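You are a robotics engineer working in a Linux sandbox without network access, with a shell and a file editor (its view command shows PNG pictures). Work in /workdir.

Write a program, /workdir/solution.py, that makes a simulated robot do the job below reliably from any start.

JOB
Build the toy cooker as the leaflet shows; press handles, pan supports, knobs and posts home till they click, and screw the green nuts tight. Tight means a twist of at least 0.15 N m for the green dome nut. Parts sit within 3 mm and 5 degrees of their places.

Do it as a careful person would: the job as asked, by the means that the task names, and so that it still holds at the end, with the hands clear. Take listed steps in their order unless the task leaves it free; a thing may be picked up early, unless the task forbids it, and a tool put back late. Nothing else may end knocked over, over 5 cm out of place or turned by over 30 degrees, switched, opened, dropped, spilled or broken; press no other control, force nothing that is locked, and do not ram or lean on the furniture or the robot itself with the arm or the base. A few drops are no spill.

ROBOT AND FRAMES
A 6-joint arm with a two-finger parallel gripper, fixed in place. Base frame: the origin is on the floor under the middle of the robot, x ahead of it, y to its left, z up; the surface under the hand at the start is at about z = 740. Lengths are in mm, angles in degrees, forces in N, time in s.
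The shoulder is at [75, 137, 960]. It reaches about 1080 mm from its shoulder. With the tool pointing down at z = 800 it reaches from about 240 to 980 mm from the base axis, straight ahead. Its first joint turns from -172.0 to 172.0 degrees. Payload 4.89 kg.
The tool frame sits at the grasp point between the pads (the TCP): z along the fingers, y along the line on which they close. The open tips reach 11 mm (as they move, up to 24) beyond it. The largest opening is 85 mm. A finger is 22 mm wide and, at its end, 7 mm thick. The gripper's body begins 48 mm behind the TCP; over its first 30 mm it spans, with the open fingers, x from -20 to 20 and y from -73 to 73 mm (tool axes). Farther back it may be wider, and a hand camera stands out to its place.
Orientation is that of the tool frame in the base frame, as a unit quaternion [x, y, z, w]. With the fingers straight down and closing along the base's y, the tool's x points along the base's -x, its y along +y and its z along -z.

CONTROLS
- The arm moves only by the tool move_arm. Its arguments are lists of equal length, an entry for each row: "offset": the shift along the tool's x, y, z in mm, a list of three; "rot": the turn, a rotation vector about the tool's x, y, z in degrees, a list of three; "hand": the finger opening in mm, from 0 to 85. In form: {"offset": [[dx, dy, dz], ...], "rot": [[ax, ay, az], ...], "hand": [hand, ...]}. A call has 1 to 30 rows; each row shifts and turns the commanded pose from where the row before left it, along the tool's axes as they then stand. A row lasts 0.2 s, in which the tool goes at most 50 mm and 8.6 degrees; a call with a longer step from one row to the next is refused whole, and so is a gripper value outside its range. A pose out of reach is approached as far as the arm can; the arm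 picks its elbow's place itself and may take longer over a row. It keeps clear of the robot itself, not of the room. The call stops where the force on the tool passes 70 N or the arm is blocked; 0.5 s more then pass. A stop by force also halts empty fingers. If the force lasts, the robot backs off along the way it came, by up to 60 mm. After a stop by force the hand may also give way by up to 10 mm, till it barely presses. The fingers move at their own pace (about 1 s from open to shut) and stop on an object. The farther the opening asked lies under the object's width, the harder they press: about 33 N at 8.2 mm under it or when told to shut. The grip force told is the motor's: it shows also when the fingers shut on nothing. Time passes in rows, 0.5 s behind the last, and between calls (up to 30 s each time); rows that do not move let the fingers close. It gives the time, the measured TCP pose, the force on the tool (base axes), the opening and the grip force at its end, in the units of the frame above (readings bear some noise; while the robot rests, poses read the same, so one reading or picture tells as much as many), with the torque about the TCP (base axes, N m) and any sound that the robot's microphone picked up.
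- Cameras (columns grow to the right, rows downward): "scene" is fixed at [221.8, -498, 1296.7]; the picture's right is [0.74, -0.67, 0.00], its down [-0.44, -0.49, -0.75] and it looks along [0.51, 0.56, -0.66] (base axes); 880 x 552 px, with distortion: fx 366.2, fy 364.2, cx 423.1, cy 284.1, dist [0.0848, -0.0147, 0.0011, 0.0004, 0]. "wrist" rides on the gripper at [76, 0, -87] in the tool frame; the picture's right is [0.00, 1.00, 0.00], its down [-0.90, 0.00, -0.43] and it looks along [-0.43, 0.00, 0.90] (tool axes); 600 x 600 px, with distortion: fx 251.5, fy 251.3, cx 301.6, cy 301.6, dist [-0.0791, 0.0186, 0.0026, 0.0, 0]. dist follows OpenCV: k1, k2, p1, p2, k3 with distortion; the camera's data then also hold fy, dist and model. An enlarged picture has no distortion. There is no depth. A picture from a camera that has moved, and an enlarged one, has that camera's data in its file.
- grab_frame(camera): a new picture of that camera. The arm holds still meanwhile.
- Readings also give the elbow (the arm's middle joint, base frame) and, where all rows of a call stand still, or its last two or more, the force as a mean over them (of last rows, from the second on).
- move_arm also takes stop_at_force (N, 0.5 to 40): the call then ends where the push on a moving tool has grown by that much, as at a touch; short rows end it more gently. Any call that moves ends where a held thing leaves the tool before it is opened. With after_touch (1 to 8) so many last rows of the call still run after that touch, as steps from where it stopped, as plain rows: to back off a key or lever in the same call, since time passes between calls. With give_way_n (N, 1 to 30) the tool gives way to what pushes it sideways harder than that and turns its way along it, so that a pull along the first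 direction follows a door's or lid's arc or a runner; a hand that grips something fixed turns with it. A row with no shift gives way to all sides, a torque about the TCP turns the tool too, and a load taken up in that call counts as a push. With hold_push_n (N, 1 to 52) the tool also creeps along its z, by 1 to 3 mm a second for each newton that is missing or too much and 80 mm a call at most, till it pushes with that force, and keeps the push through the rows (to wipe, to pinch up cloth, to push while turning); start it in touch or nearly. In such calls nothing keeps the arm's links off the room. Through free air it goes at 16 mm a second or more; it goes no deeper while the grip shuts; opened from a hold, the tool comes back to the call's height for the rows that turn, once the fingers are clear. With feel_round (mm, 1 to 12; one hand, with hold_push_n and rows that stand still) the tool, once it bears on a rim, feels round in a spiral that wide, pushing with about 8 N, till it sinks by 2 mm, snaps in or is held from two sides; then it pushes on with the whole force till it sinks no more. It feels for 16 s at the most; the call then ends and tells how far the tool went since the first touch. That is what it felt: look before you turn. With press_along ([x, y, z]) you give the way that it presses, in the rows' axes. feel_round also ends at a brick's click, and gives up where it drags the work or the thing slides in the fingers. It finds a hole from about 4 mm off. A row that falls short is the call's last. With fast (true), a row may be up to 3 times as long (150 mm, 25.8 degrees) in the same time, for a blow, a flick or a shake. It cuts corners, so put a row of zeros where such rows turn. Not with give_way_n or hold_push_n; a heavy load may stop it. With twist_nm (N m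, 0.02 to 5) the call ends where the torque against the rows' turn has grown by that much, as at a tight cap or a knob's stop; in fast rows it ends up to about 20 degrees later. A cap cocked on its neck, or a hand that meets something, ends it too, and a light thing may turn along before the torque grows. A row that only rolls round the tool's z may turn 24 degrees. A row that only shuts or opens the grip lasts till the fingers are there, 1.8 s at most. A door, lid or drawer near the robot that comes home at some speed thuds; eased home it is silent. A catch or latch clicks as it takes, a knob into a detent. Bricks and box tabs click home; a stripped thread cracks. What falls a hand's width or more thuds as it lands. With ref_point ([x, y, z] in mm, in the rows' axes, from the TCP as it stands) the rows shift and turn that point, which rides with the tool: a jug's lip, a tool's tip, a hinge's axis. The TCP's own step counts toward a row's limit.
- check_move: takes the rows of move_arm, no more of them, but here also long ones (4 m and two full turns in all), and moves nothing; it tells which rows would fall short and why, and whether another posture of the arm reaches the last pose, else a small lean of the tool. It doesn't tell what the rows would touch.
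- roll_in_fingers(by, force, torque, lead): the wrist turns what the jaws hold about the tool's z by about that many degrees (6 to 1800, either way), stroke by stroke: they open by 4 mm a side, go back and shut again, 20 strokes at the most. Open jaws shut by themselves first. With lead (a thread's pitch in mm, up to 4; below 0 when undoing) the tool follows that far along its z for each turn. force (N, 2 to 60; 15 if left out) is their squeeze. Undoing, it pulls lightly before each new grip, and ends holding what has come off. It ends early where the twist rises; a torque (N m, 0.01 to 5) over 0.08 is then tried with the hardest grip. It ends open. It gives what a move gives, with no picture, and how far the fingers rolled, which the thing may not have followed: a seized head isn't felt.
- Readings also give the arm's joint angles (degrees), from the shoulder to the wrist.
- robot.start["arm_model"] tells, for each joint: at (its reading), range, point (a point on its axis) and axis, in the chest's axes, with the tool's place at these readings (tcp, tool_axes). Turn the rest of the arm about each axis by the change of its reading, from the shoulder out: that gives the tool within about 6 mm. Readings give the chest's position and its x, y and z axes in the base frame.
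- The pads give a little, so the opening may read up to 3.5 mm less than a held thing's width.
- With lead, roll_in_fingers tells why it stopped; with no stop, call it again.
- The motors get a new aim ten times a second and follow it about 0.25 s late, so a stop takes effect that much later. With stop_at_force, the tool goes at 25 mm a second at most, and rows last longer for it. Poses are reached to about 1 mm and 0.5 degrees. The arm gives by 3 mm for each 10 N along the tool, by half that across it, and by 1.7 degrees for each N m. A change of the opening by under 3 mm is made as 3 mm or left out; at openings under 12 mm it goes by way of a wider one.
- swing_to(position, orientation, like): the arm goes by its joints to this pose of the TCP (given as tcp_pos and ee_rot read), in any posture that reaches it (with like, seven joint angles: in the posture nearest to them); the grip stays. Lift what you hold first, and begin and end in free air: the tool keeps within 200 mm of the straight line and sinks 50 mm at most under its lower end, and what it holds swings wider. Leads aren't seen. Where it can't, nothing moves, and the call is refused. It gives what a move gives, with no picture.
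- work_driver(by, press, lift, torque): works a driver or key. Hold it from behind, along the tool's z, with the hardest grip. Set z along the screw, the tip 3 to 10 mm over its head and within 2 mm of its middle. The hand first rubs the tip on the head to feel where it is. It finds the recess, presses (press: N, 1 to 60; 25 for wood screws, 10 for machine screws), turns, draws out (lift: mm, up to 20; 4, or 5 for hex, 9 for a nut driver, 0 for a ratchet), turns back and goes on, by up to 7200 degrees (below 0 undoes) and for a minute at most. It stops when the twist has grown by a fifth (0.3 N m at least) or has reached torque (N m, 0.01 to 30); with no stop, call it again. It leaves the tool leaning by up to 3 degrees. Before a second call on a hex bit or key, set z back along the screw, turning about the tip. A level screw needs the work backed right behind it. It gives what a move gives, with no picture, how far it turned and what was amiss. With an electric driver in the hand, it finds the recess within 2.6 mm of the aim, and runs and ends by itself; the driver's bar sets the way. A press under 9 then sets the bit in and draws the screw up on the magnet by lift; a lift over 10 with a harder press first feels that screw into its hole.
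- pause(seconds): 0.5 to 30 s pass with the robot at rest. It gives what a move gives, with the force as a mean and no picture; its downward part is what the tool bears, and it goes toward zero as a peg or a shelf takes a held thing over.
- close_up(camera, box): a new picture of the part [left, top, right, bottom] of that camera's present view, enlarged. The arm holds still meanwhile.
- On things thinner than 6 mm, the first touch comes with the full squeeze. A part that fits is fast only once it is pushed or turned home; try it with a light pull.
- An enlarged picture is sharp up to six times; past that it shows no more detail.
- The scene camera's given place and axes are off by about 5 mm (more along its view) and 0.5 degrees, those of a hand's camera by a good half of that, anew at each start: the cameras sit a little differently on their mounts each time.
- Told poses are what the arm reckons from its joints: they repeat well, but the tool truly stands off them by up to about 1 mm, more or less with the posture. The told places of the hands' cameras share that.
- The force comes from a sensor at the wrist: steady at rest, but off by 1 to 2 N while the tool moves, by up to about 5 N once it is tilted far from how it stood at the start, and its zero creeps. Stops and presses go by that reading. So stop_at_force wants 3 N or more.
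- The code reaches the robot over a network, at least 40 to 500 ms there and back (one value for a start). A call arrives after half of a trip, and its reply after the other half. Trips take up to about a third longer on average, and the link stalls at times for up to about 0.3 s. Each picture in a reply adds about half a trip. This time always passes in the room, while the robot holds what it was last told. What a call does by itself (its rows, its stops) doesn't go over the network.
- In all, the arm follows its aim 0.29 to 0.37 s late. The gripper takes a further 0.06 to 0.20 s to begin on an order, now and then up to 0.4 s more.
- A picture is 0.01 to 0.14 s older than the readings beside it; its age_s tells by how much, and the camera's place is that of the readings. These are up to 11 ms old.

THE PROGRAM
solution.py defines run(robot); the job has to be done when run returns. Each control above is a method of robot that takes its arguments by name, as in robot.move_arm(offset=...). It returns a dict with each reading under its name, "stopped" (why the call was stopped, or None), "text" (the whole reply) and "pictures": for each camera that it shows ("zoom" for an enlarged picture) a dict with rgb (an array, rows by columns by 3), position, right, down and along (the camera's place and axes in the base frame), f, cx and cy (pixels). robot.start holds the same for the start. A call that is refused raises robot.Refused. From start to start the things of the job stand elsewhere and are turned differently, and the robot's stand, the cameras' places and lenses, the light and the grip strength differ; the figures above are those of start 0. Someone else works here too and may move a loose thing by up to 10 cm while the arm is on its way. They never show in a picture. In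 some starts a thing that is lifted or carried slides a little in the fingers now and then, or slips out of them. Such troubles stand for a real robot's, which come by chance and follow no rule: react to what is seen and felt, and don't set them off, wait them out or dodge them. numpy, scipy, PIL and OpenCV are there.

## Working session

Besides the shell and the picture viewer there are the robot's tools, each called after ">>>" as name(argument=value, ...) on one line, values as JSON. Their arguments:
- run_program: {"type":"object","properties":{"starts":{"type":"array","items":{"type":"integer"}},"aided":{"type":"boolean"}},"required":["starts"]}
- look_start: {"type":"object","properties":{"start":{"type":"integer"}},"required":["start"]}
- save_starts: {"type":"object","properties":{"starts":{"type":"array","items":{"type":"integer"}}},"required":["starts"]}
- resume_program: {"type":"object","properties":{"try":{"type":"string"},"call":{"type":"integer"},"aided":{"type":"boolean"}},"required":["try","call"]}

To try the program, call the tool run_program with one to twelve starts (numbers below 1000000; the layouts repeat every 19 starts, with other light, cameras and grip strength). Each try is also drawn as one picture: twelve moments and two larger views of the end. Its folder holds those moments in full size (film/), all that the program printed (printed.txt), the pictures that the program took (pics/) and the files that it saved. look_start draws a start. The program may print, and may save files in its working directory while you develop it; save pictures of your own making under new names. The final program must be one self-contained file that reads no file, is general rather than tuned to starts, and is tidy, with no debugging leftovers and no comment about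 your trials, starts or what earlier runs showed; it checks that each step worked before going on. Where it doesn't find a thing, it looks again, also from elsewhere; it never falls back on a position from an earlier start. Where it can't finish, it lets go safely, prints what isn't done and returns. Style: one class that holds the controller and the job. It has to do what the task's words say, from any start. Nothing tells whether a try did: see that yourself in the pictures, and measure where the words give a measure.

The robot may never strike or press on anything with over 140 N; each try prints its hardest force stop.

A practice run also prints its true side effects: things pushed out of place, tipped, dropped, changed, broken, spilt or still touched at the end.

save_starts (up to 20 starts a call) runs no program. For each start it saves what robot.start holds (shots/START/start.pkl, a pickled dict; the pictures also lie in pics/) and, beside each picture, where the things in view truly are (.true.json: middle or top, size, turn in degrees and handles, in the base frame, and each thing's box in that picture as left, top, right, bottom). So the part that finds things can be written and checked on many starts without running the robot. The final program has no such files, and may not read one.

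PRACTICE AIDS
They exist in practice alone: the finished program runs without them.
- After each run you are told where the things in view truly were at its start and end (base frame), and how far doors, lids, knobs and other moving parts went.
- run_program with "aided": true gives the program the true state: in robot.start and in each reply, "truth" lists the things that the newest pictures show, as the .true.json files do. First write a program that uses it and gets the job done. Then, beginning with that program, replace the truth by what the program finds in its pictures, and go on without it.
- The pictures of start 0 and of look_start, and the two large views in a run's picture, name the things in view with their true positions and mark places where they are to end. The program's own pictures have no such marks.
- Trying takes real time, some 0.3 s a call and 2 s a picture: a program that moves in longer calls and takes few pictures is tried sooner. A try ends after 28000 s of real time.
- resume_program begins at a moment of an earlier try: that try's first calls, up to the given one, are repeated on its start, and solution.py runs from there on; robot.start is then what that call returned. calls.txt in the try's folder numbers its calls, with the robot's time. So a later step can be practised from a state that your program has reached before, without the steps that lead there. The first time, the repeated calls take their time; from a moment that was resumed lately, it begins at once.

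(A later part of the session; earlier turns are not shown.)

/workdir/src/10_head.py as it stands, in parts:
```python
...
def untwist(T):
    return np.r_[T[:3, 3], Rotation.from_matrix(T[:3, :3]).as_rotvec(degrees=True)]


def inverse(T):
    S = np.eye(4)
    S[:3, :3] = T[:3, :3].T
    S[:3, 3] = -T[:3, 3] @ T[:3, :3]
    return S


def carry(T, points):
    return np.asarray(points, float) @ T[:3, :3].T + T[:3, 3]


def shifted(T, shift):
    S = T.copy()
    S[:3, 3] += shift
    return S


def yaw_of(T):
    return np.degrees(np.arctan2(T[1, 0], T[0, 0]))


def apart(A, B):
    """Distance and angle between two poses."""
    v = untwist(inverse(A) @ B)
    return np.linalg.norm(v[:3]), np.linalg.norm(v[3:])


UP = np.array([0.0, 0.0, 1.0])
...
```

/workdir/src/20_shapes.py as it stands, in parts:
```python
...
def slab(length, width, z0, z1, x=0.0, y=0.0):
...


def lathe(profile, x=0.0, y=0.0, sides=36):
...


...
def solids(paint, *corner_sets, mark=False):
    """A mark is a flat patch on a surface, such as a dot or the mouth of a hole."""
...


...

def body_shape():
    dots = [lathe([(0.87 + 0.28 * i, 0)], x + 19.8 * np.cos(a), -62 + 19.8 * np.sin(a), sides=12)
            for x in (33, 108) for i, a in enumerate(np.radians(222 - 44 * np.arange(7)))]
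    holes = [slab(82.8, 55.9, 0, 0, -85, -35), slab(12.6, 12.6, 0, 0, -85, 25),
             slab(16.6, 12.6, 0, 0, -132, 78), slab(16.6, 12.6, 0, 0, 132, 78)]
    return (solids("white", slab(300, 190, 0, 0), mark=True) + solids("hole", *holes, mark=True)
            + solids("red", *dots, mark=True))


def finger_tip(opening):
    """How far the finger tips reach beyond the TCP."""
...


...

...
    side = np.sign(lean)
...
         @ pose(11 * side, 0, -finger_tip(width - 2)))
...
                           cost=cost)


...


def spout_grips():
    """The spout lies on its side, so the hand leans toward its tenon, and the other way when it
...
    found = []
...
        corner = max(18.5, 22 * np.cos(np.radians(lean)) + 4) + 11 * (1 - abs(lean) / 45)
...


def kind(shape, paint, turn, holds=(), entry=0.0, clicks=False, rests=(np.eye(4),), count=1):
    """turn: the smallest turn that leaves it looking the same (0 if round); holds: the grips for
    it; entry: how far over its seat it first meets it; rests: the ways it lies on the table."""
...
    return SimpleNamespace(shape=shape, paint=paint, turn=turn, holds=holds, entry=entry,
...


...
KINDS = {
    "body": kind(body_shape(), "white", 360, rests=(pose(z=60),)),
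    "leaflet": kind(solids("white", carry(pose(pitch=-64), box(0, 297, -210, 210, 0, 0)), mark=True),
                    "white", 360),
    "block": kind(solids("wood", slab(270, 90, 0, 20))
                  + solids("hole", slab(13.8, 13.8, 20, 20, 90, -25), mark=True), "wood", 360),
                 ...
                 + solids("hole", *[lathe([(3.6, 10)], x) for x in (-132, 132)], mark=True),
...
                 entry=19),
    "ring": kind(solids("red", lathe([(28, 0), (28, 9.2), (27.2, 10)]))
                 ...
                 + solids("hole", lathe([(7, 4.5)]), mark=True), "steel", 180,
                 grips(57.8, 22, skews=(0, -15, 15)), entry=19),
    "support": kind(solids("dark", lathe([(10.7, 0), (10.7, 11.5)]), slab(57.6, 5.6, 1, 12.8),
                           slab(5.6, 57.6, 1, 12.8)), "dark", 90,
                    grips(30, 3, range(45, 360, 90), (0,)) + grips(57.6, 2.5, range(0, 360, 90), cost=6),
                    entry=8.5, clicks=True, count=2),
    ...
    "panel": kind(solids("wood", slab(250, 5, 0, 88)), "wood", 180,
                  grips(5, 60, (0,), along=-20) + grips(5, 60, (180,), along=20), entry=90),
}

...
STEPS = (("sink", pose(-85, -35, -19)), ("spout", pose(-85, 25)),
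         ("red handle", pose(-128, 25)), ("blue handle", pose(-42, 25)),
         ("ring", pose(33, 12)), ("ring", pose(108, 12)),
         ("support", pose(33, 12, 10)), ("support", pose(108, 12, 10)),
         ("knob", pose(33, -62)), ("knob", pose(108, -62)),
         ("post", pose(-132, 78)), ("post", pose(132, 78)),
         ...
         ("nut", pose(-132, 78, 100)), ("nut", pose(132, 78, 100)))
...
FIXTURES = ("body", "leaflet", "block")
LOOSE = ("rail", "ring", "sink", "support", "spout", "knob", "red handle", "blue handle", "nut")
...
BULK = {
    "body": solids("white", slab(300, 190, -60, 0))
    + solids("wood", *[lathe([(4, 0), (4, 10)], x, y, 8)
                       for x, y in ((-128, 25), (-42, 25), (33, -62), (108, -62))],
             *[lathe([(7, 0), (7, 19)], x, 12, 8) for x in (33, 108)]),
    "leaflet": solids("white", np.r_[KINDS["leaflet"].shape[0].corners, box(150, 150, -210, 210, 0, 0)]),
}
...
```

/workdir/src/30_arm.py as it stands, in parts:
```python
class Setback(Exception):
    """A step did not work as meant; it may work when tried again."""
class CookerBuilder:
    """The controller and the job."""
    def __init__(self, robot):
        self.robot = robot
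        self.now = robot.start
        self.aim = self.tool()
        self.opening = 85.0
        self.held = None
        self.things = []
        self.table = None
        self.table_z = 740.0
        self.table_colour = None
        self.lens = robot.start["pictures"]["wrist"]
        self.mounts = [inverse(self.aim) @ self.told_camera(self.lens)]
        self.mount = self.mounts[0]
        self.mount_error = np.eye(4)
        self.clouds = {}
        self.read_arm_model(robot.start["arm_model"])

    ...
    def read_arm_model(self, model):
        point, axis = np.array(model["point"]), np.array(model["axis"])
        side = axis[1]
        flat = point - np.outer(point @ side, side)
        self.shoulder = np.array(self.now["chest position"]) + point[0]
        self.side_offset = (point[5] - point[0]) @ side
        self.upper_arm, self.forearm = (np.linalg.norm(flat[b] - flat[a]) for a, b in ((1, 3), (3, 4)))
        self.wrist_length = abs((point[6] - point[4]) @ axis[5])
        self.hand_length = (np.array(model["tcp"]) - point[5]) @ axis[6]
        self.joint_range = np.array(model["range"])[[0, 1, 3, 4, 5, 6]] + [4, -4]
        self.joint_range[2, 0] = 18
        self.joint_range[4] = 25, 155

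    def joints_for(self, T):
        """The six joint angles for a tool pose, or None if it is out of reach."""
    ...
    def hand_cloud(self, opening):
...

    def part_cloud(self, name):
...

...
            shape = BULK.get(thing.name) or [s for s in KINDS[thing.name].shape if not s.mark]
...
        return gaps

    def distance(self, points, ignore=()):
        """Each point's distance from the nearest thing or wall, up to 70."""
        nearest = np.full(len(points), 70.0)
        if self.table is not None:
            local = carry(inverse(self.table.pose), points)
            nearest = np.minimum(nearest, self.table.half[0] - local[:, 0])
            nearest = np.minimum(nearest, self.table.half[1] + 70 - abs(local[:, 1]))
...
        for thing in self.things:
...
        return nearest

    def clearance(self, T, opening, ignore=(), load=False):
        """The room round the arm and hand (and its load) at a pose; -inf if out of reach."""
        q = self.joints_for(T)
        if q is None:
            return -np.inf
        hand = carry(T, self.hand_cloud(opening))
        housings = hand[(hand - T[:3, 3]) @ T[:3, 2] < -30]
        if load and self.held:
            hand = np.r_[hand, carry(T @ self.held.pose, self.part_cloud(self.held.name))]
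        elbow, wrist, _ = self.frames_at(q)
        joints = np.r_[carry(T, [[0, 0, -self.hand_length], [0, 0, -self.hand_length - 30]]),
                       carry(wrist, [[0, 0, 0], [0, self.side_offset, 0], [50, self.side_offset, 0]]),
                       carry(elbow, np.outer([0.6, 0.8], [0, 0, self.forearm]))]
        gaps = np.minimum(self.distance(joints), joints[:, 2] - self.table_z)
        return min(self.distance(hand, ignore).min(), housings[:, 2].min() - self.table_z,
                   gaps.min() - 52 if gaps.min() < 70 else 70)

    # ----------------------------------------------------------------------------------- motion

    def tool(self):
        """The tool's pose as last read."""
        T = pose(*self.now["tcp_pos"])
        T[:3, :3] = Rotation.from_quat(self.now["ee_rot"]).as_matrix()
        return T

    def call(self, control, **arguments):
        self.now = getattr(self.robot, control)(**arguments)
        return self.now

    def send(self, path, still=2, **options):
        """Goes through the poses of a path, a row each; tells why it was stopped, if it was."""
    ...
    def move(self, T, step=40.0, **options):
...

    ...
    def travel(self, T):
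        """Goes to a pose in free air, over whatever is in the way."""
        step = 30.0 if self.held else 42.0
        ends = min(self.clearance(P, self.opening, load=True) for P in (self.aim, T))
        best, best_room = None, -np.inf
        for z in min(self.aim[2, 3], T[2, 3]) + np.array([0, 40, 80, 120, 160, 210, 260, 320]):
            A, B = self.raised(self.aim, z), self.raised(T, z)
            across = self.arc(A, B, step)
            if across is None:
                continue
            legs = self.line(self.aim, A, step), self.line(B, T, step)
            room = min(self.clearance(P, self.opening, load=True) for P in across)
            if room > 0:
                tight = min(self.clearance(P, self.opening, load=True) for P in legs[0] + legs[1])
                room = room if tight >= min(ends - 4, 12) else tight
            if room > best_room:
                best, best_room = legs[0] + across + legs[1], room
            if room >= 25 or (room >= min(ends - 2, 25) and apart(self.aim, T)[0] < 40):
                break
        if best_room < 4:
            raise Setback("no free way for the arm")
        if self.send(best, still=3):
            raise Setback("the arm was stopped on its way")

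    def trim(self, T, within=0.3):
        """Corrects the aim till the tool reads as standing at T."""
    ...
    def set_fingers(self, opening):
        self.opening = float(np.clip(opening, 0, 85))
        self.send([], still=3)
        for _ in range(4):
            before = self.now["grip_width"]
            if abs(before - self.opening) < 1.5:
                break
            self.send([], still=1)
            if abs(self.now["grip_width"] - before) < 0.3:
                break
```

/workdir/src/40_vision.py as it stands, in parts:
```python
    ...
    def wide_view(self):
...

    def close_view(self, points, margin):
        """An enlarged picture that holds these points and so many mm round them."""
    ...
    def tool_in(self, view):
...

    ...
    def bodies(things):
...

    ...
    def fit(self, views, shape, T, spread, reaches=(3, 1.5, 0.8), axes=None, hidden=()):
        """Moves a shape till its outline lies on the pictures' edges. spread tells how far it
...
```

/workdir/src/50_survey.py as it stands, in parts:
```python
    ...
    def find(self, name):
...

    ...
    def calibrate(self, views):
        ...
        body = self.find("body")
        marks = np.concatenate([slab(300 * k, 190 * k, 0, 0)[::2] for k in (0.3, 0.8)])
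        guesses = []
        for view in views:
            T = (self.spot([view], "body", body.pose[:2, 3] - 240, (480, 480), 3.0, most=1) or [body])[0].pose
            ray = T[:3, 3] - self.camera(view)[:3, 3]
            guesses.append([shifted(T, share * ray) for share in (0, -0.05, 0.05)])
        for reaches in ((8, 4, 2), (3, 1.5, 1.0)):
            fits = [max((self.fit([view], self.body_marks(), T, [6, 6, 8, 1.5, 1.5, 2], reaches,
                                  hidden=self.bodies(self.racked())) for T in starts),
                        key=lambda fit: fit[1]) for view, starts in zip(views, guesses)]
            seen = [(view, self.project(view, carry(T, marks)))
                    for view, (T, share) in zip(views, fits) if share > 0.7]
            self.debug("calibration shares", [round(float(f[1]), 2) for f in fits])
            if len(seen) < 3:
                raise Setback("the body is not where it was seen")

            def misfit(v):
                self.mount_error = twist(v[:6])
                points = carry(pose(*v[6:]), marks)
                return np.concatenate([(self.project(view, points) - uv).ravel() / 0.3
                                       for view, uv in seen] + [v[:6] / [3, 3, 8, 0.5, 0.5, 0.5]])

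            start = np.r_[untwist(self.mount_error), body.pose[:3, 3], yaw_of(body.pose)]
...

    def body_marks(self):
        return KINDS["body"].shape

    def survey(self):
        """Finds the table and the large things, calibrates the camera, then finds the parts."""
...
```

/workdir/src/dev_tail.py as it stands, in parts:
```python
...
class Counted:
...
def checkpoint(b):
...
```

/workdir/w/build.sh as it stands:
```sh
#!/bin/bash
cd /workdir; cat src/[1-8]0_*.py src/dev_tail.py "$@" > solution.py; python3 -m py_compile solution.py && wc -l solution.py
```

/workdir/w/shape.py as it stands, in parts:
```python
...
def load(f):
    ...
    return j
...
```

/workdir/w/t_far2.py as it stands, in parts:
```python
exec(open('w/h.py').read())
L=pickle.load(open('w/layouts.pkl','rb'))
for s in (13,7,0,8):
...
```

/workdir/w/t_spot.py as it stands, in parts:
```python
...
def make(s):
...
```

View /workdir/w/a.png

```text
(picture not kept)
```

```bash
cd /workdir; python3 - <<'EOF'
s=open('src/20_shapes.py').read()
a=s.index('def grip('); b=s.index('def kind(')
s=s[:a]+'''def grip(width, floor, yaw, lean=0.0, along=0.0, cost=0.0, skew=0.0):
    """A way to hold a thing that lies on the table. The tool leans about the line on which the
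    fingers close, with the pads' lowest corner at the height floor, so far along the thing's x.
    If the fingers come askew (approach), they swing the thing into line (pose) as they close."""
    side = np.sign(lean)
    T = (pose(side * 11 * (1 - abs(lean) / 45), 0, floor, pitch=180 + lean)
         @ pose(11 * side, 0, -finger_tip(width - 2)))
    span = (width + 22 * abs(np.sin(np.radians(skew)))) / np.cos(np.radians(skew))
    return SimpleNamespace(pose=pose(along, yaw=yaw) @ T, approach=pose(along, yaw=yaw + skew) @ T,
                           width=width, ajar=min(max(span + 14, 24), 85), lean=lean, skew=skew,
                           cost=cost)


def grips(width, floor, yaws=(0, 180), leans=(0, -12, 12, -22, 22, -32, 32, -42, 42, 54), along=0.0,
          cost=0.0, skews=(0,)):
    return [grip(width, floor, yaw, lean, along, cost + abs(lean) / 2 + abs(skew) / 3, skew)
            for lean in leans for yaw in yaws for skew in skews]


def spout_grips():
    """The spout lies on its side, so the hand leans toward its tenon, and the other way when it
    sets it upright. The other grips serve to lay it elsewhere."""
    found = []
    for yaw, lean, cost in ((180, 45, 0), (180, 52, 1), (0, -45, 1), (0, -36, 2), (180, 58, 3)):
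        corner = max(18.5, 22 * np.cos(np.radians(lean)) + 4) + 11 * (1 - abs(lean) / 45)
        found.append(grip(18.6, 2.0, yaw, lean, -corner, cost))
    return (found + grips(18.6, 2.0, along=-17, cost=8, skews=(0, -15, 15))
            + grips(20, 2.0, along=-7, cost=9, skews=(-28, 28, -42, 42)))


'''+s[b:]
s=s.replace('"blue", 180, grips(34, 2, along=-20), entry=19)','''"blue", 180, grips(34, 2, (0,), along=-20) + grips(34, 2, (180,), along=20)
                 + [g for x in (-115, -70, 70, 115) for g in grips(34, 2, along=x, cost=abs(x) / 10)],
                 entry=19)''')
s=s.replace('''grips(5, 60, along=-20), entry=90)''','''
                  grips(5, 60, (0,), along=-20) + grips(5, 60, (180,), along=20), entry=90)''').replace('180, \n','180,\n')
s=s.replace('grips(57.8, 22), entry=19)','\n                 grips(57.8, 22, skews=(0, -15, 15)), entry=19)').replace('180, \n','180,\n')
s=s.replace("grips(57.6, 2.5, range(0, 360, 90), cost=3)","grips(57.6, 2.5, range(0, 360, 90), cost=6)")
open('src/20_shapes.py','w').write(s)
EOF
cat > src/60_plan.py <<'EOF'

    # --------------------------------------------------------------------------------- planning

    @staticmethod
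    def footing(thing):
        """The frame on the table in which a thing's grips are given."""
        return thing.pose @ inverse(thing.rest)

    def lookout(self, thing, T):
        """The pose back from a grip at which the finger tips are clear over the thing."""
        top = carry(thing.pose, self.part_cloud(thing.name))[:, 2].max()
        return T @ pose(z=-max(55, (top + 40 - T[2, 3]) / -T[2, 2]))

    def room_to_take(self, thing, hold, ignore=()):
        T = self.footing(thing) @ hold.approach
        room = np.inf
        for S in (T, self.lookout(thing, T), shifted(T, 30 * UP)):
            if room > 0:
                room = min(room, self.clearance(S, hold.ajar, [thing, *ignore]))
        if room > 0 and hold.skew:
            own = self.gap(carry(T, self.hand_cloud(hold.ajar)), thing).min()
            room = room if own > 3 else min(room, own)
        return room

    def best_seat(self, name, seat, load, ajar):
        """Of the turns that give the same seat, the one with most room for the hand, which
        bears the part at the pose load; and that room."""
        what, body = KINDS[name], self.find("body")
        under = [body] + [t for t in self.things if t.built and BEARERS.get(name) == t.name]
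        best, best_room, best_score = None, -np.inf, -np.inf
        for yaw in range(0, 360, what.turn or 15):
            place = seat @ pose(yaw=yaw)
            T = body.pose @ place @ inverse(load)
            room = self.clearance(T, ajar, under)
            if room > 0:
                room = min(room, self.clearance(shifted(T, (what.entry + 25) * UP), ajar, under))
            if room > 0:
                hand = carry(T, self.hand_cloud(ajar))
                room = min(room, 8 + 2 * min(self.gap(hand, t).min() for t in under))
                score = min(room, 15) - abs(self.joints_for(T)[5]) / 60
                if room > 0 and score > best_score:
                    best, best_room, best_score = place, room, score
        return best, best_room

    def seat_grips(self, name, rest, seat, need, dearest):
        """The grips with which a part that rests so can be brought to its seat."""
        what, rooms, good = KINDS[name], {}, []
        for hold in what.holds:
            if hold.cost > dearest or hold.skew or (name == "nut" and hold.lean):
                continue
            key = (hold.width, hold.lean, hold.cost if what.turn < 360 else id(hold))
            if key not in rooms:
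                rooms[key] = self.best_seat(name, seat, inverse(hold.pose) @ rest, hold.ajar)[1]
            if rooms[key] >= need:
                good.append(hold)
        return good

    def best_grip(self, thing, holds, need, ignore=()):
        """Of these grips, the plainest and roomiest that the thing's place allows, or None."""
        best, best_score = None, -np.inf
        for hold in sorted(holds, key=lambda h: h.cost):
            if 6 - hold.cost <= best_score:
                break
            room = self.room_to_take(thing, hold, ignore)
            if room >= need:
                roll = self.joints_for(self.footing(thing) @ hold.approach)[5]
                score = min(room, 24) / 4 - hold.cost - abs(roll) / 200
                if score > best_score:
                    best, best_score = hold, score
        return best

    def on_table(self, points, margin):
        return np.all(abs(carry(inverse(self.table.pose), points)[..., :2])
                      < self.table.half - margin, axis=-1)

    def layby(self, thing, hold, holds):
        """A free place to which a thing can be moved in one grip and taken in one of the others."""
        x, y = np.meshgrid(np.arange(350, 900, 25.0), np.arange(-700, 700, 25.0))
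        spots = np.c_[x.ravel(), y.ravel(), np.full(x.size, self.table_z + 5)]
        reach = np.linalg.norm((spots - self.shoulder)[:, :2], axis=1)
        spots = spots[self.on_table(spots, 70) & (reach > 420) & (reach < 830)]
        worth = self.distance(spots, [thing]) - np.linalg.norm(spots - thing.pose[:3, 3], axis=1) / 30
        T = self.footing(thing)
        laid = SimpleNamespace(pose=hold.pose, approach=hold.pose, ajar=hold.ajar, skew=0)
        yaws = yaw_of(T) + hold.skew + np.array(sorted(range(-180, 180, 20), key=abs))
        for _ in range(16):
            spot = spots[worth.argmax()]
            worth[np.linalg.norm(spots - spot, axis=1) < 70] = -np.inf
            for yaw in yaws:
                moved = SimpleNamespace(name=thing.name, rest=thing.rest,
                                        pose=pose(*spot[:2], self.table_z, yaw) @ thing.rest)
                cloud = carry(moved.pose, self.part_cloud(thing.name))
                if (self.on_table(cloud, 30).all() and self.distance(cloud, [thing]).min() > 20
                        and self.room_to_take(moved, laid, [thing]) > 10
                        and self.best_grip(moved, holds, 12, [thing])):
                    return moved.pose
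        return None

    def plan(self, thing, seat):
        """A grip for a part, and where to lay it down first if no grip serves both its place
        and its seat."""
        for need, dearest in ((5.0, 5), (1.5, 25)):
            holds = self.seat_grips(thing.name, thing.rest, seat, need / 2, dearest)
            hold = self.best_grip(thing, holds, need)
            if hold:
                return hold, None
            if holds and thing.name not in ("post", "panel"):
                hold = self.best_grip(thing, KINDS[thing.name].holds, need)
                layby = self.layby(thing, hold, holds) if hold else None
                if layby is not None:
                    return hold, layby
        raise Setback(f"no way to take the {thing.name} to its seat")
EOF
python3 - <<'EOF'
s=open('/workdir/src/30_arm.py').read()
a=s.index('    def distance(self'); b=s.index('    def clearance(')
s=s[:a]+'''    def gap(self, points, thing):
        """Each point's distance from a thing, up to 70."""
        gaps = np.full(len(points), 70.0)
        if ("faces", thing.name) not in self.clouds:
            shape = BULK.get(thing.name) or [s for s in KINDS[thing.name].shape if not s.mark]
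            self.clouds["faces", thing.name] = np.array([(s.corners @ self.FACES.T).max(0) for s in shape])
        faces = self.clouds["faces", thing.name]
        heights = carry(inverse(thing.pose), points) @ self.FACES.T
        near = (heights - faces.max(0)).max(1) < 70
        gaps[near] = np.minimum((heights[near, None] - faces).max(2).min(1), 70)
        return gaps

    def distance(self, points, ignore=()):
        """Each point's distance from the nearest thing or wall, up to 70."""
        nearest = np.full(len(points), 70.0)
        if self.table is not None:
            local = carry(inverse(self.table.pose), points)
            nearest = np.minimum(nearest, self.table.half[0] - local[:, 0])
            nearest = np.minimum(nearest, self.table.half[1] + 70 - abs(local[:, 1]))
        low, high = points.min(0), points.max(0)
        for thing in self.things:
            away = np.linalg.norm(thing.pose[:3, 3] - np.clip(thing.pose[:3, 3], low, high))
            if away < KINDS[thing.name].radius + 70 and not any(thing is other for other in ignore):
                nearest = np.minimum(nearest, self.gap(points, thing))
        return nearest

'''+s[b:]
open('/workdir/src/30_arm.py','w').write(s)
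s=open('/workdir/src/20_shapes.py').read()
s=s.replace('''    return SimpleNamespace(shape=shape, paint=paint, turn=turn, holds=holds, entry=entry,
                           clicks=clicks, rests=rests, count=count)''','''    radius = max(np.linalg.norm(s.corners, axis=1).max() for s in shape) + 10
    return SimpleNamespace(shape=shape, paint=paint, turn=turn, holds=holds, entry=entry,
                           clicks=clicks, rests=rests, count=count, radius=radius)''')
s=s.replace('FIXTURES =','BEARERS = {"support": "ring", "rail": "panel", "nut": "rail"}\nFIXTURES =')
open('/workdir/src/20_shapes.py','w').write(s)
EOF
cat > w/t_plan.py <<'EOF'
exec(open('w/h.py').read())
L=pickle.load(open('w/layouts.pkl','rb'))
for s in (map(int,sys.argv[1:]) if sys.argv[1:] else range(19)):
    b=make(s); b.__dict__.update(L[s]); out=[]; t0=time.time()
    for t in b.things:
        if t.name in('post','panel'): t.rest=np.eye(4)
    for name,seat in STEPS:
        t=[t for t in b.things if t.name==name and not t.built][0]
        try:
            for k in range(3):
                h,lay=b.plan(t,seat); r=b.room_to_take(t,h)
                if lay is None:
                    if h.cost or r<8 or k: out.append(f'{name}:l{h.lean} c{h.cost} r{r:.0f};')
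                    break
                out.append(f'{name}:STAGE l{h.lean} s{h.skew} r{r:.0f} to {lay[:2,3].astype(int).tolist()}'); t.pose=lay
        except Setback as e: out.append(f'{name}:NONE({max(b.room_to_take(t,h) for h in KINDS[name].holds):.0f})')
        t.pose=b.find('body').pose@seat; t.built=True; t.rest=np.eye(4)
    print(s,round(time.time()-t0),' '.join(out),flush=True)
EOF
python3 w/t_plan.py
```

```text
0 1 spout:l58 c3 r17;
1 2 spout:STAGE l0 s0 r31 to [675, -550] spout:l45 c0 r17; support:STAGE l-12 s0 r34 to [800, -350] support:l0 c0.0 r36; knob:STAGE l-12 s0 r30 to [850, 250] knob:l0 c0.0 r59;
2 2 rail:l0 c0.0 r6;
3 2 spout:STAGE l0 s0 r16 to [575, 300] spout:l45 c0 r12; rail:STAGE l0 s0 r21 to [675, 175] rail:l0 c0.0 r15;
4 2 spout:STAGE l0 s0 r22 to [875, 0] spout:l45 c0 r23; rail:STAGE l0 s0 r28 to [725, 250] rail:l0 c0.0 r25; nut:STAGE l-12 s0 r14 to [875, -100] nut:l0 c0.0 r20;
5 1 knob:STAGE l-12 s0 r56 to [800, 375] knob:l0 c0.0 r59;
6 2 spout:STAGE l0 s0 r45 to [775, 0] spout:l45 c0 r31;
7 1 spout:STAGE l0 s0 r34 to [625, -525] spout:l-45 c1 r18;
8 2 sink:STAGE l-12 s0 r70 to [800, 375] sink:l0 c0.0 r60; spout:STAGE l-32 s-28 r35 to [675, -475] spout:l45 c0 r35; blue handle:STAGE l-32 s0 r42 to [800, 325] blue handle:l0 c0.0 r47; nut:STAGE l-32 s0 r45 to [725, -475] nut:l0 c0.0 r49;
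9 2 support:STAGE l-12 s0 r53 to [725, -450] support:l0 c0.0 r38; knob:STAGE l-12 s0 r56 to [800, 375] knob:l0 c0.0 r56;
10 2 spout:STAGE l0 s0 r45 to [875, -150] spout:l45 c0 r18; knob:STAGE l-32 s0 r29 to [825, 225] knob:l0 c0.0 r38; rail:STAGE l0 s0 r25 to [725, 125] rail:l0 c0.0 r15; nut:STAGE l-12 s0 r47 to [725, -475] nut:l0 c0.0 r50;
11 1 spout:STAGE l0 s0 r57 to [700, -500] spout:l45 c0 r35; nut:STAGE l-12 s0 r55 to [775, -400] nut:l0 c0.0 r54;
12 2 spout:STAGE l0 s0 r26 to [825, -300] spout:l45 c0 r18; support:STAGE l-12 s0 r54 to [775, -400] support:l0 c0.0 r44; rail:l0 c0.0 r6;
13 1 spout:STAGE l0 s0 r48 to [475, -600] spout:l-45 c1 r18; support:STAGE l-12 s0 r10 to [575, -650] support:l0 c0.0 r43;
14 2 spout:STAGE l-12 s0 r43 to [825, -300] spout:l45 c0 r35; rail:l0 c0.0 r6;
15 2 spout:STAGE l0 s0 r28 to [525, -600] spout:l45 c0 r17; support:STAGE l-22 s0 r44 to [825, -300] support:l0 c0.0 r46; support:NONE(-inf) nut:STAGE l-12 s0 r56 to [650, -575] nut:l0 c0.0 r58;
16 2 spout:STAGE l-32 s42 r2 to [750, -450] spout:l45 c0 r29; blue handle:STAGE l-22 s0 r51 to [800, 375] blue handle:l0 c0.0 r58; nut:STAGE l-12 s0 r56 to [750, -450] nut:l0 c0.0 r58;
17 1 
18 2 spout:STAGE l-22 s-42 r29 to [700, -450] spout:l45 c0 r14; ring:STAGE l-12 s0 r14 to [850, 200] ring:l0 c0.0 r44; nut:STAGE l-12 s0 r56 to [650, -575] nut:l0 c0.0 r58;
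```

```bash
cd /workdir; cat > w/t_far3.py <<'EOF'
exec(open('w/h.py').read())
L=pickle.load(open('w/layouts.pkl','rb'))
b=make(15); b.__dict__.update(L[15]); b.joint_range[2,0]=0
t=min([t for t in b.things if t.name=='support'],key=lambda t:t.pose[1,3]); print(t.pose[:3,3],yaw_of(t.pose),b.shoulder)
for yaw in range(0,360,45):
    for lean in (-32,-42,32,42,54,62):
        T=b.footing(t)@grip(57.6,2.5,yaw,lean).pose; q=b.joints_for(T)
        if q is not None: print(yaw,lean,q.round(),round(b.clearance(T,72,[t])))
b=make(16); b.__dict__.update(L[16]); b.joint_range[2,0]=12; t=b.find('spout')
print(b.footing(t)[:3,3],yaw_of(b.footing(t)),b.find('leaflet').pose[:3,3],yaw_of(b.find('leaflet').pose))
R=[]
for yaw in (0,180):
  for skew in range(-45,50,15):
    for lean in (-22,-27,-32,-37,-42,22,27,32,37,42,54):
      for al in (-17,-7,0):
        h=grip(20,2,yaw,lean,al,0,skew); r=b.room_to_take(t,h)
        if r>-3:
            T=b.footing(t)@h.approach; H=carry(T,b.hand_cloud(h.ajar))
            near=min((round(b.gap(H,y).min()),y.name) for y in b.things if y is not t)
            R.append((round(r,1),yaw,skew,lean,al,b.joints_for(T).round(),near))
for r in sorted(R,key=lambda r:-r[0])[:14]: print(r)
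EOF
python3 w/t_far3.py
```

```text
[ 846.59 -672.95  740.87] 8.32872395196743 [ 60.1  -0.1 959.9]
135 32 [-50.  85.  17. 133.  83. 169.] 46
135 42 [-50.  81.  32. 153.  81. 170.] 7
315 -32 [-50.  85.  17. 133.  83. -11.] 28
315 -42 [-50.  81.  32. 153.  81. -10.] 7
[1056.51 -265.04  740.18] -52.46769741480963 [1014.98   35.85  740.18] 0.7359409088195497
(np.float64(19.5), 180, 45, 27, -7, array([-24.,  85.,  13., 124.,  83., 165.]), (20, 'leaflet'))
(np.float64(18.7), 0, 45, -27, -7, array([-24.,  85.,  13., 124.,  83., -15.]), (19, 'leaflet'))
(np.float64(3.5), 180, 15, 32, -7, array([ -20.,   84.,   17.,  132.,   99., -165.]), (8, 'panel'))
(np.float64(1.4), 180, 15, 32, -17, array([ -20.,   82.,   23.,  136.,   99., -165.]), (3, 'panel'))
(np.float64(1.2), 0, 45, -32, -7, array([-24.,  81.,  25., 137.,  81., -14.]), (21, 'leaflet'))
(np.float64(1.2), 0, 45, -32, 0, array([-25.,  82.,  22., 135.,  81., -15.]), (22, 'leaflet'))
(np.float64(1.2), 180, 45, 32, -7, array([-24.,  81.,  25., 137.,  81., 166.]), (19, 'leaflet'))
(np.float64(1.2), 180, 45, 32, 0, array([-25.,  82.,  22., 135.,  81., 165.]), (22, 'leaflet'))
(np.float64(0.6), 0, 15, -32, -17, array([-20.,  82.,  23., 136.,  99.,  15.]), (1, 'panel'))
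(np.float64(-0.3), 0, 45, -32, -17, array([-24.,  78.,  30., 139.,  81., -14.]), (13, 'leaflet'))
(np.float64(-0.3), 180, 45, 32, -17, array([-24.,  78.,  30., 139.,  81., 166.]), (13, 'leaflet'))
(np.float64(-0.7), 0, 45, -27, -17, array([-24.,  81.,  21., 128.,  83., -15.]), (13, 'leaflet'))
(np.float64(-0.7), 180, 45, 27, -17, array([-24.,  81.,  21., 128.,  83., 165.]), (13, 'leaflet'))
(np.float64(-1.0), 0, 30, -37, 0, array([-22.,  81.,  29., 146.,  90.,   0.]), (-1, 'panel'))
```

```bash
cd /workdir; python3 - <<'EOF'
s=open('src/30_arm.py').read()
s=s.replace("self.joint_range[2, 0] = 18","self.joint_range[2, 0] = 12")
a=s.index("        joints = np.r_[carry(T"); b=s.index("    # ----------------------------------------------------------------------------------- motion")
s=s[:a]+'''        links = np.r_[carry(T, np.linspace([0, 0, -200], [0, 0, -self.hand_length - 25], 3)),
                      carry(wrist, np.linspace([0, -25, 0], [0, self.side_offset, 0], 5)),
                      carry(wrist, np.linspace([-25, self.side_offset, 0], [70, self.side_offset, 0], 4)),
                      carry(elbow, np.linspace([0, 7, 90], [0, 7, self.forearm], 9))]
        arm = min(self.distance(links).min(), links[:, 2].min() - self.table_z)
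        return min(self.distance(hand, ignore).min(), housings[:, 2].min() - self.table_z,
                   arm - 44 if arm < 70 else 70)

'''+s[b:]
open('src/30_arm.py','w').write(s)
s=open('src/20_shapes.py').read()
s=s.replace("leans=(0, -12, 12, -22, 22, -32, 32, -42, 42, 54)","leans=(0, -12, 12, -21, 21, -28, 28, -34, 34, -42, 42)")
s=s.replace("grips(57.6, 2.5, range(0, 360, 90), cost=6)","grips(57.6, 2.5, range(0, 360, 90), cost=6)\n                    + grips(21.4, 7, range(45, 360, 90), (-34, 34, -40, 40), along=0, cost=12)")
open('src/20_shapes.py','w').write(s)
EOF
python3 w/t_plan.py 8 15 16 18 3 4 2 0 7 13
```

```text
8 2 sink:STAGE l-12 s0 r70 to [800, 375] sink:l0 c0.0 r60; spout:STAGE l-34 s-15 r29 to [675, -475] spout:l45 c0 r35; blue handle:STAGE l-28 s0 r47 to [800, 325] blue handle:l0 c0.0 r47; nut:STAGE l-28 s0 r48 to [725, -475] nut:l0 c0.0 r49;
15 2 spout:STAGE l0 s0 r28 to [525, -600] spout:l45 c0 r17; support:STAGE l-21 s0 r43 to [825, -300] support:l0 c0.0 r46; support:STAGE l-34 s0 r20 to [575, -650] support:l0 c0.0 r44; nut:STAGE l-12 s0 r56 to [650, -575] nut:l0 c0.0 r58;
16 2 spout:STAGE l28 s15 r8 to [750, -450] spout:l45 c0 r22; blue handle:STAGE l-21 s0 r52 to [800, 375] blue handle:l0 c0.0 r58; nut:STAGE l-12 s0 r56 to [750, -450] nut:l0 c0.0 r58;
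18 2 spout:STAGE l-28 s-28 r27 to [700, -450] spout:l45 c0 r19; ring:STAGE l-12 s0 r23 to [850, 200] ring:l0 c0.0 r44; nut:STAGE l-12 s0 r56 to [650, -575] nut:l0 c0.0 r58;
3 2 spout:STAGE l0 s0 r16 to [575, 300] spout:l45 c0 r12; rail:STAGE l0 s0 r21 to [675, 175] rail:l0 c0.0 r15;
4 2 spout:STAGE l0 s0 r22 to [875, 0] spout:l45 c0 r23; rail:STAGE l0 s0 r28 to [725, 250] rail:l0 c0.0 r25; nut:STAGE l-12 s0 r14 to [875, -100] nut:l0 c0.0 r20;
2 2 rail:l0 c0.0 r6;
0 1 spout:l52 c1 r29;
7 1 spout:STAGE l0 s0 r34 to [775, -400] spout:l-45 c1 r15;
13 1 spout:STAGE l0 s0 r48 to [475, -600] spout:l-36 c2 r19; support:STAGE l-12 s0 r10 to [575, -650] support:l0 c0.0 r43;
```

```bash
cd /workdir; python3 - <<'EOF'
s=open('src/20_shapes.py').read()
s=s.replace('''            + solids("red", *dots, mark=True))''','''            + solids("red", *dots, mark=True) + PEGS)''')
s=s.replace('''def body_shape():''','''PEGS = solids("wood", *[lathe([(4, 0), (4, 8.6), (2.7, 10)], x, y, 16)
                        for x, y in ((-128, 25), (-42, 25), (33, -62), (108, -62))],
              *[lathe(profile, x, 12, 20) for x in (33, 108)
                for profile in ([(7, 0), (7, 8), (5.5, 9.5)], [(4, 9), (4, 17.2), (2.7, 18.5)])])


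def body_shape():''')
a=s.index('    "body": solids("white", slab(300, 190, -60, 0))'); b=s.index('    "leaflet": solids("white", np.r_')
s=s[:a]+'    "body": solids("white", slab(300, 190, -60, 0)) + PEGS,\n'+s[b:]
open('src/20_shapes.py','w').write(s)
s=open('src/50_survey.py').read()
s=s.replace('''    def body_marks(self):
        return KINDS["body"].shape

''','').replace('self.body_marks()','KINDS["body"].shape')
open('src/50_survey.py','w').write(s)
s=open('src/30_arm.py').read()
s=s.replace('''        step = 30.0 if self.held else 42.0
''','''        if apart(self.aim, self.tool())[0] > 2:
            self.aim = self.tool()
        step = 30.0 if self.held else 42.0
''')
s=s.replace('''        self.now = getattr(self.robot, control)(**arguments)
''','''        self.now = getattr(self.robot, control)(**arguments)
        self.clicks += "click" in self.now["text"].lower()
''').replace("        self.held = None\n","        self.held = None\n        self.clicks = 0\n")
open('src/30_arm.py','w').write(s)
EOF
cat > src/70_hands.py <<'EOF'

    # ---------------------------------------------------------------------------------- looking

    def blockers(self, *but):
        """What may hide other things: all that is known, with the load, but for these."""
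        load = [(self.tool() @ self.held.pose, KINDS[self.held.name].shape)] if self.held else []
        return self.bodies(t for t in self.things if not any(t is b for b in but)) + load

    def nearer(self, view, point, bodies):
        """Those of the bodies that reach higher than a point, and so may hide it."""
        return [(T, shape) for T, shape in bodies
                if max(carry(T, s.corners)[:, 2].max() for s in shape) > point[2] + 2]

    def look_at(self, thing):
        """Takes a thing's place anew from close by; tells whether it is there."""
        what = KINDS[thing.name]
        view = self.close_view(carry(thing.pose, self.part_cloud(thing.name)), 14)
        T, share = self.fit([view], what.shape, thing.pose, [4, 4, 0, 0, 0, 5 if what.turn else 0],
                            (5, 2.5, 1.2, 0.8), hidden=self.nearer(view, thing.pose[:3, 3], self.blockers(thing)))
        self.debug("look", thing.name, untwist(inverse(self.footing(thing)) @ T @ inverse(thing.rest)), "share %.2f" % share)
        self.record("look", view, thing.name, thing.pose, T)
        if share > 0.4:
            thing.pose = T
        return share > 0.4

    def look_at_load(self):
        """Takes anew how the load lies in the fingers."""
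        held = self.held
        view = self.close_view(carry(self.tool() @ held.pose, self.part_cloud(held.name)), 8)
        tool = self.tool_in(view)
        pads = tool @ pose(z=finger_tip(held.hold.width) - 6)
        spread = [2, 1, 1.5, 3, 3, 3] if held.name == "spout" else [2, 1, 1.5, 0.7, 2, 1.5]
        T, share = self.fit([view], KINDS[held.name].shape, tool @ held.pose, spread,
                            (4, 2, 1, 0.7), axes=pads)
        self.debug("load", held.name, untwist(inverse(pads) @ T @ inverse(tool @ held.pose) @ pads), "share %.2f" % share)
        self.record("load", view, held.name, tool @ held.pose, T)
        if share > 0.3:
            held.pose = inverse(tool) @ T

    def look_at_body(self):
        """Takes the body's place anew, as the hand's camera sees it from here."""
        body, view = self.find("body"), self.wide_view()
        T, share = self.fit([view], KINDS["body"].shape, body.pose, [2, 2, 1, 0, 0, 0.7], (3, 1.5, 0.8),
                            hidden=self.nearer(view, body.pose[:3, 3], self.blockers(body)))
        self.debug("body", untwist(inverse(body.pose) @ T), "share %.2f" % share)
        self.record("body", view, "body", body.pose, T)
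        if share < 0.4:
            raise Setback("the body is not where it was")
        for thing in self.things:
            if thing.built:
                thing.pose = T @ inverse(body.pose) @ thing.pose
        body.pose = T

    # --------------------------------------------------------------------------------- handling

    def holding(self):
        return self.now["grip_width"] > max(self.held.hold.width - 6.5, 1.0)

    def take(self, thing, hold):
        """Picks a thing up and lifts it clear."""
        self.opening = hold.ajar
        self.travel(self.lookout(thing, self.footing(thing) @ hold.approach))
        if not self.look_at(thing):
            raise Setback(f"the {thing.name} is not where it was")
        T = self.footing(thing) @ hold.approach
        back = self.lookout(thing, T)
        self.move(back, still=1)
        if self.move(T, stop_at_force=8):
            self.debug("stopped short", untwist(inverse(self.tool()) @ T))
            self.move(back)
            raise Setback(f"the fingers met something on the way to the {thing.name}")
        self.trim(T, within=0.7)
        off = (inverse(self.tool()) @ T)[:3, 3] * [1, 0, 1]
        self.set_fingers(hold.width - 10)
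        self.held = SimpleNamespace(name=thing.name, hold=hold, rest=thing.rest,
                                    pose=pose(*off) @ inverse(hold.pose) @ thing.rest)
        self.debug("grip", thing.name, "lean", hold.lean, "off", off, "width", self.now["grip_width"], "force", self.now["gripper_force"], self.now["wrist_force"])
        if not self.holding() or self.now["grip_width"] > hold.width + 4:
            self.held = None
            self.set_fingers(hold.ajar)
            self.move(back)
            raise Setback(f"the grip on the {thing.name} failed")
        self.things = [t for t in self.things if t is not thing]
        self.move(shifted(self.aim, 30 * UP), stop_at_force=25)
        self.debug("lifted", self.now["grip_width"], self.now["stopped"], self.now["wrist_force"])

    def let_go(self, T, built):
        """Opens the fingers and draws back from the load, which stays at the pose T."""
        held, self.held = self.held, None
        thing = SimpleNamespace(name=held.name, pose=T, rest=held.rest, built=built)
        self.things.append(thing)
        self.set_fingers(held.hold.ajar)
        self.aim = self.tool()
        self.move(self.lookout(thing, self.aim), step=20)
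        return thing

    def lay_down(self, T):
        """Lays the load on the table."""
        self.travel(shifted(T, 25 * UP) @ inverse(self.held.pose))
        self.look_at_load()
        down = T @ inverse(self.held.pose)
        self.move(shifted(down, 12 * UP), still=0)
        self.move(shifted(down, -3 * UP), step=2, stop_at_force=4)
        self.debug("laid", (self.tool() @ self.held.pose)[2, 3] - T[2, 3], self.now["stopped"], self.now["wrist_force"])
        return self.let_go(T, False)

    def over(self, place, height):
        """The tool's pose that holds the load so high over a place on the body."""
        return shifted(self.find("body").pose @ place, height * UP) @ inverse(self.held.pose)

    def height(self, place):
        return (self.tool() @ self.held.pose)[2, 3] - (self.find("body").pose @ place)[2, 3]

    def push(self, force, rows, **options):
        """Presses straight down."""
        down = -self.aim[2, :3]
        return self.send([], still=rows, hold_push_n=force, press_along=down.round(4).tolist(), **options)

    def status(self, word, place):
        self.debug(word, "off", untwist(inverse(self.find("body").pose @ place) @ self.tool() @ self.held.pose),
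                   "F", self.now["wrist_force"], "w", self.now["grip_width"], "clicks", self.clicks, self.now["stopped"])

    def put(self, seat):
        """Brings the load to its seat and sets it in."""
        held, what = self.held, KINDS[self.held.name]
        place, _ = self.best_seat(held.name, seat, held.pose, held.hold.ajar)
        if place is None:
            raise Setback(f"no room at the seat of the {held.name}")
        self.travel(self.over(place, what.entry + 24))
        self.look_at_load()
        self.look_at_body()
        self.move(self.over(place, what.entry + 3.5), step=10)
        self.trim(self.over(place, what.entry + 3.5))
        self.status("above", place)
        self.move(shifted(self.aim, -(what.entry + 6.5) * UP), step=4, stop_at_force=6)
        self.status("down", place)
        if self.height(place) > what.entry - 3.5 and held.name != "nut":
            self.push(12, 3, feel_round=3)
            self.status("felt", place)
        clicks = self.clicks
        if what.clicks:
            for force in (15, 30, 48):
                self.push(force, 6)
                self.status("pressed %d" % force, place)
                if self.clicks > clicks:
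                    break
            self.push(3, 6)
            self.status("eased", place)
        if held.name == "nut":
            self.checkpoint()
            self.place = place
            return self.screw(place)
        thing = self.let_go(self.find("body").pose @ place, True)
        view = self.close_view(carry(thing.pose, self.part_cloud(thing.name)), 8)
        self.record("built", view, thing.name, thing.pose, thing.pose)
        return thing

    def screw(self, place):
        self.push(4, 4)
        self.status("nut on", place)
        for _ in range(4):
            self.call("roll_in_fingers", by=360, force=15, torque=0.22, lead=2.0)
            self.status("rolled", place)
            self.debug(self.now["text"][-300:].replace("\n", " | "))
            self.aim = self.tool()
            if self.now["stopped"]:
                break
        return self.let_go(self.find("body").pose @ place, True)
EOF
cat > src/80_job.py <<'EOF'

    # -------------------------------------------------------------------------------------- job

    def build_step(self, name, seat):
        thing = next(t for t in self.things if t.name == name and not t.built)
        hold, layby = self.plan(thing, seat)
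        while layby is not None:
            self.take(thing, hold)
            thing = self.lay_down(layby)
            hold, layby = self.plan(thing, seat)
        self.take(thing, hold)
        self.put(seat)
EOF
cat >> src/dev_tail.py <<'EOF'
REC = []
def _record(self, tag, view, name, before, after):
    REC.append(dict(tag=tag, call=self.robot.n, name=name, before=before, after=after, told=view.told, K=view.K, opening=view.opening,
                    mount=self.mount, mount_error=self.mount_error, colour=self.table_colour, table_z=self.table_z))
    pickle.dump(REC, open('rec.pkl', 'wb'))
CookerBuilder.record = _record
EOF
cat > src/dev_run2.py <<'EOF'
def run(robot):
    b = CookerBuilder(Counted(robot))
    b.survey(); b.checkpoint()
    for i, (name, seat) in enumerate(STEPS):
        b.debug('=====', i, name)
        try:
            b.build_step(name, seat); b.checkpoint()
        except Setback as e:
            print(i, name, 'setback:', e); b.debug('SETBACK', e)
            if b.held: return
EOF
w/build.sh src/dev_run2.py
```

```text
1229 solution.py
```

>>> run_program(starts=[17])

```text
start 17: the program ran to its end; ended at 424 s after 234 calls; force stops 0; side effects: none; picture: runs/012_start17/film.png
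truly, at the start (base frame, mm): toy cooker body middle [715.0, -100.0, 779.0], turned -90.0 degrees; toy sink middle [911.0, 166.0, 756.0], turned 15.0 degrees; toy spout middle [554.0, -177.0, 748.0], turned -144.0 degrees; toy hob ring middle [847.0, 373.0, 745.0], turned -63.0 degrees; toy hob ring middle [620.0, 234.0, 745.0], turned 9.0 degrees; tiled back panel middle [717.0, -329.0, 788.0], turned -3.0 degrees; blue top rail middle [686.0, 114.0, 745.0], turned -8.0 degrees; red tap handle middle [825.0, -457.0, 749.0], turned 15.0 degrees; blue tap handle middle [832.0, 211.0, 749.0], turned 17.0 degrees; toy pan support middle [862.0, -206.0, 746.0], turned 61.0 degrees; toy cooker knob middle [869.0, 41.0, 749.0], turned 117.0 degrees; grooved post middle [714.0, -379.0, 807.0], turned -93.0 degrees; green dome nut middle [742.0, -466.0, 752.0], turned 148.0 degrees; toy pan support middle [613.0, -467.0, 746.0], turned -12.0 degrees; toy cooker knob middle [663.0, 336.0, 749.0], turned -12.0 degrees; grooved post middle [624.0, -375.0, 807.0], turned -93.0 degrees
truly, at the end (base frame, mm): 
2 red handle setback: the grip on the red handle failed
9 knob setback: the arm was stopped on its way
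```

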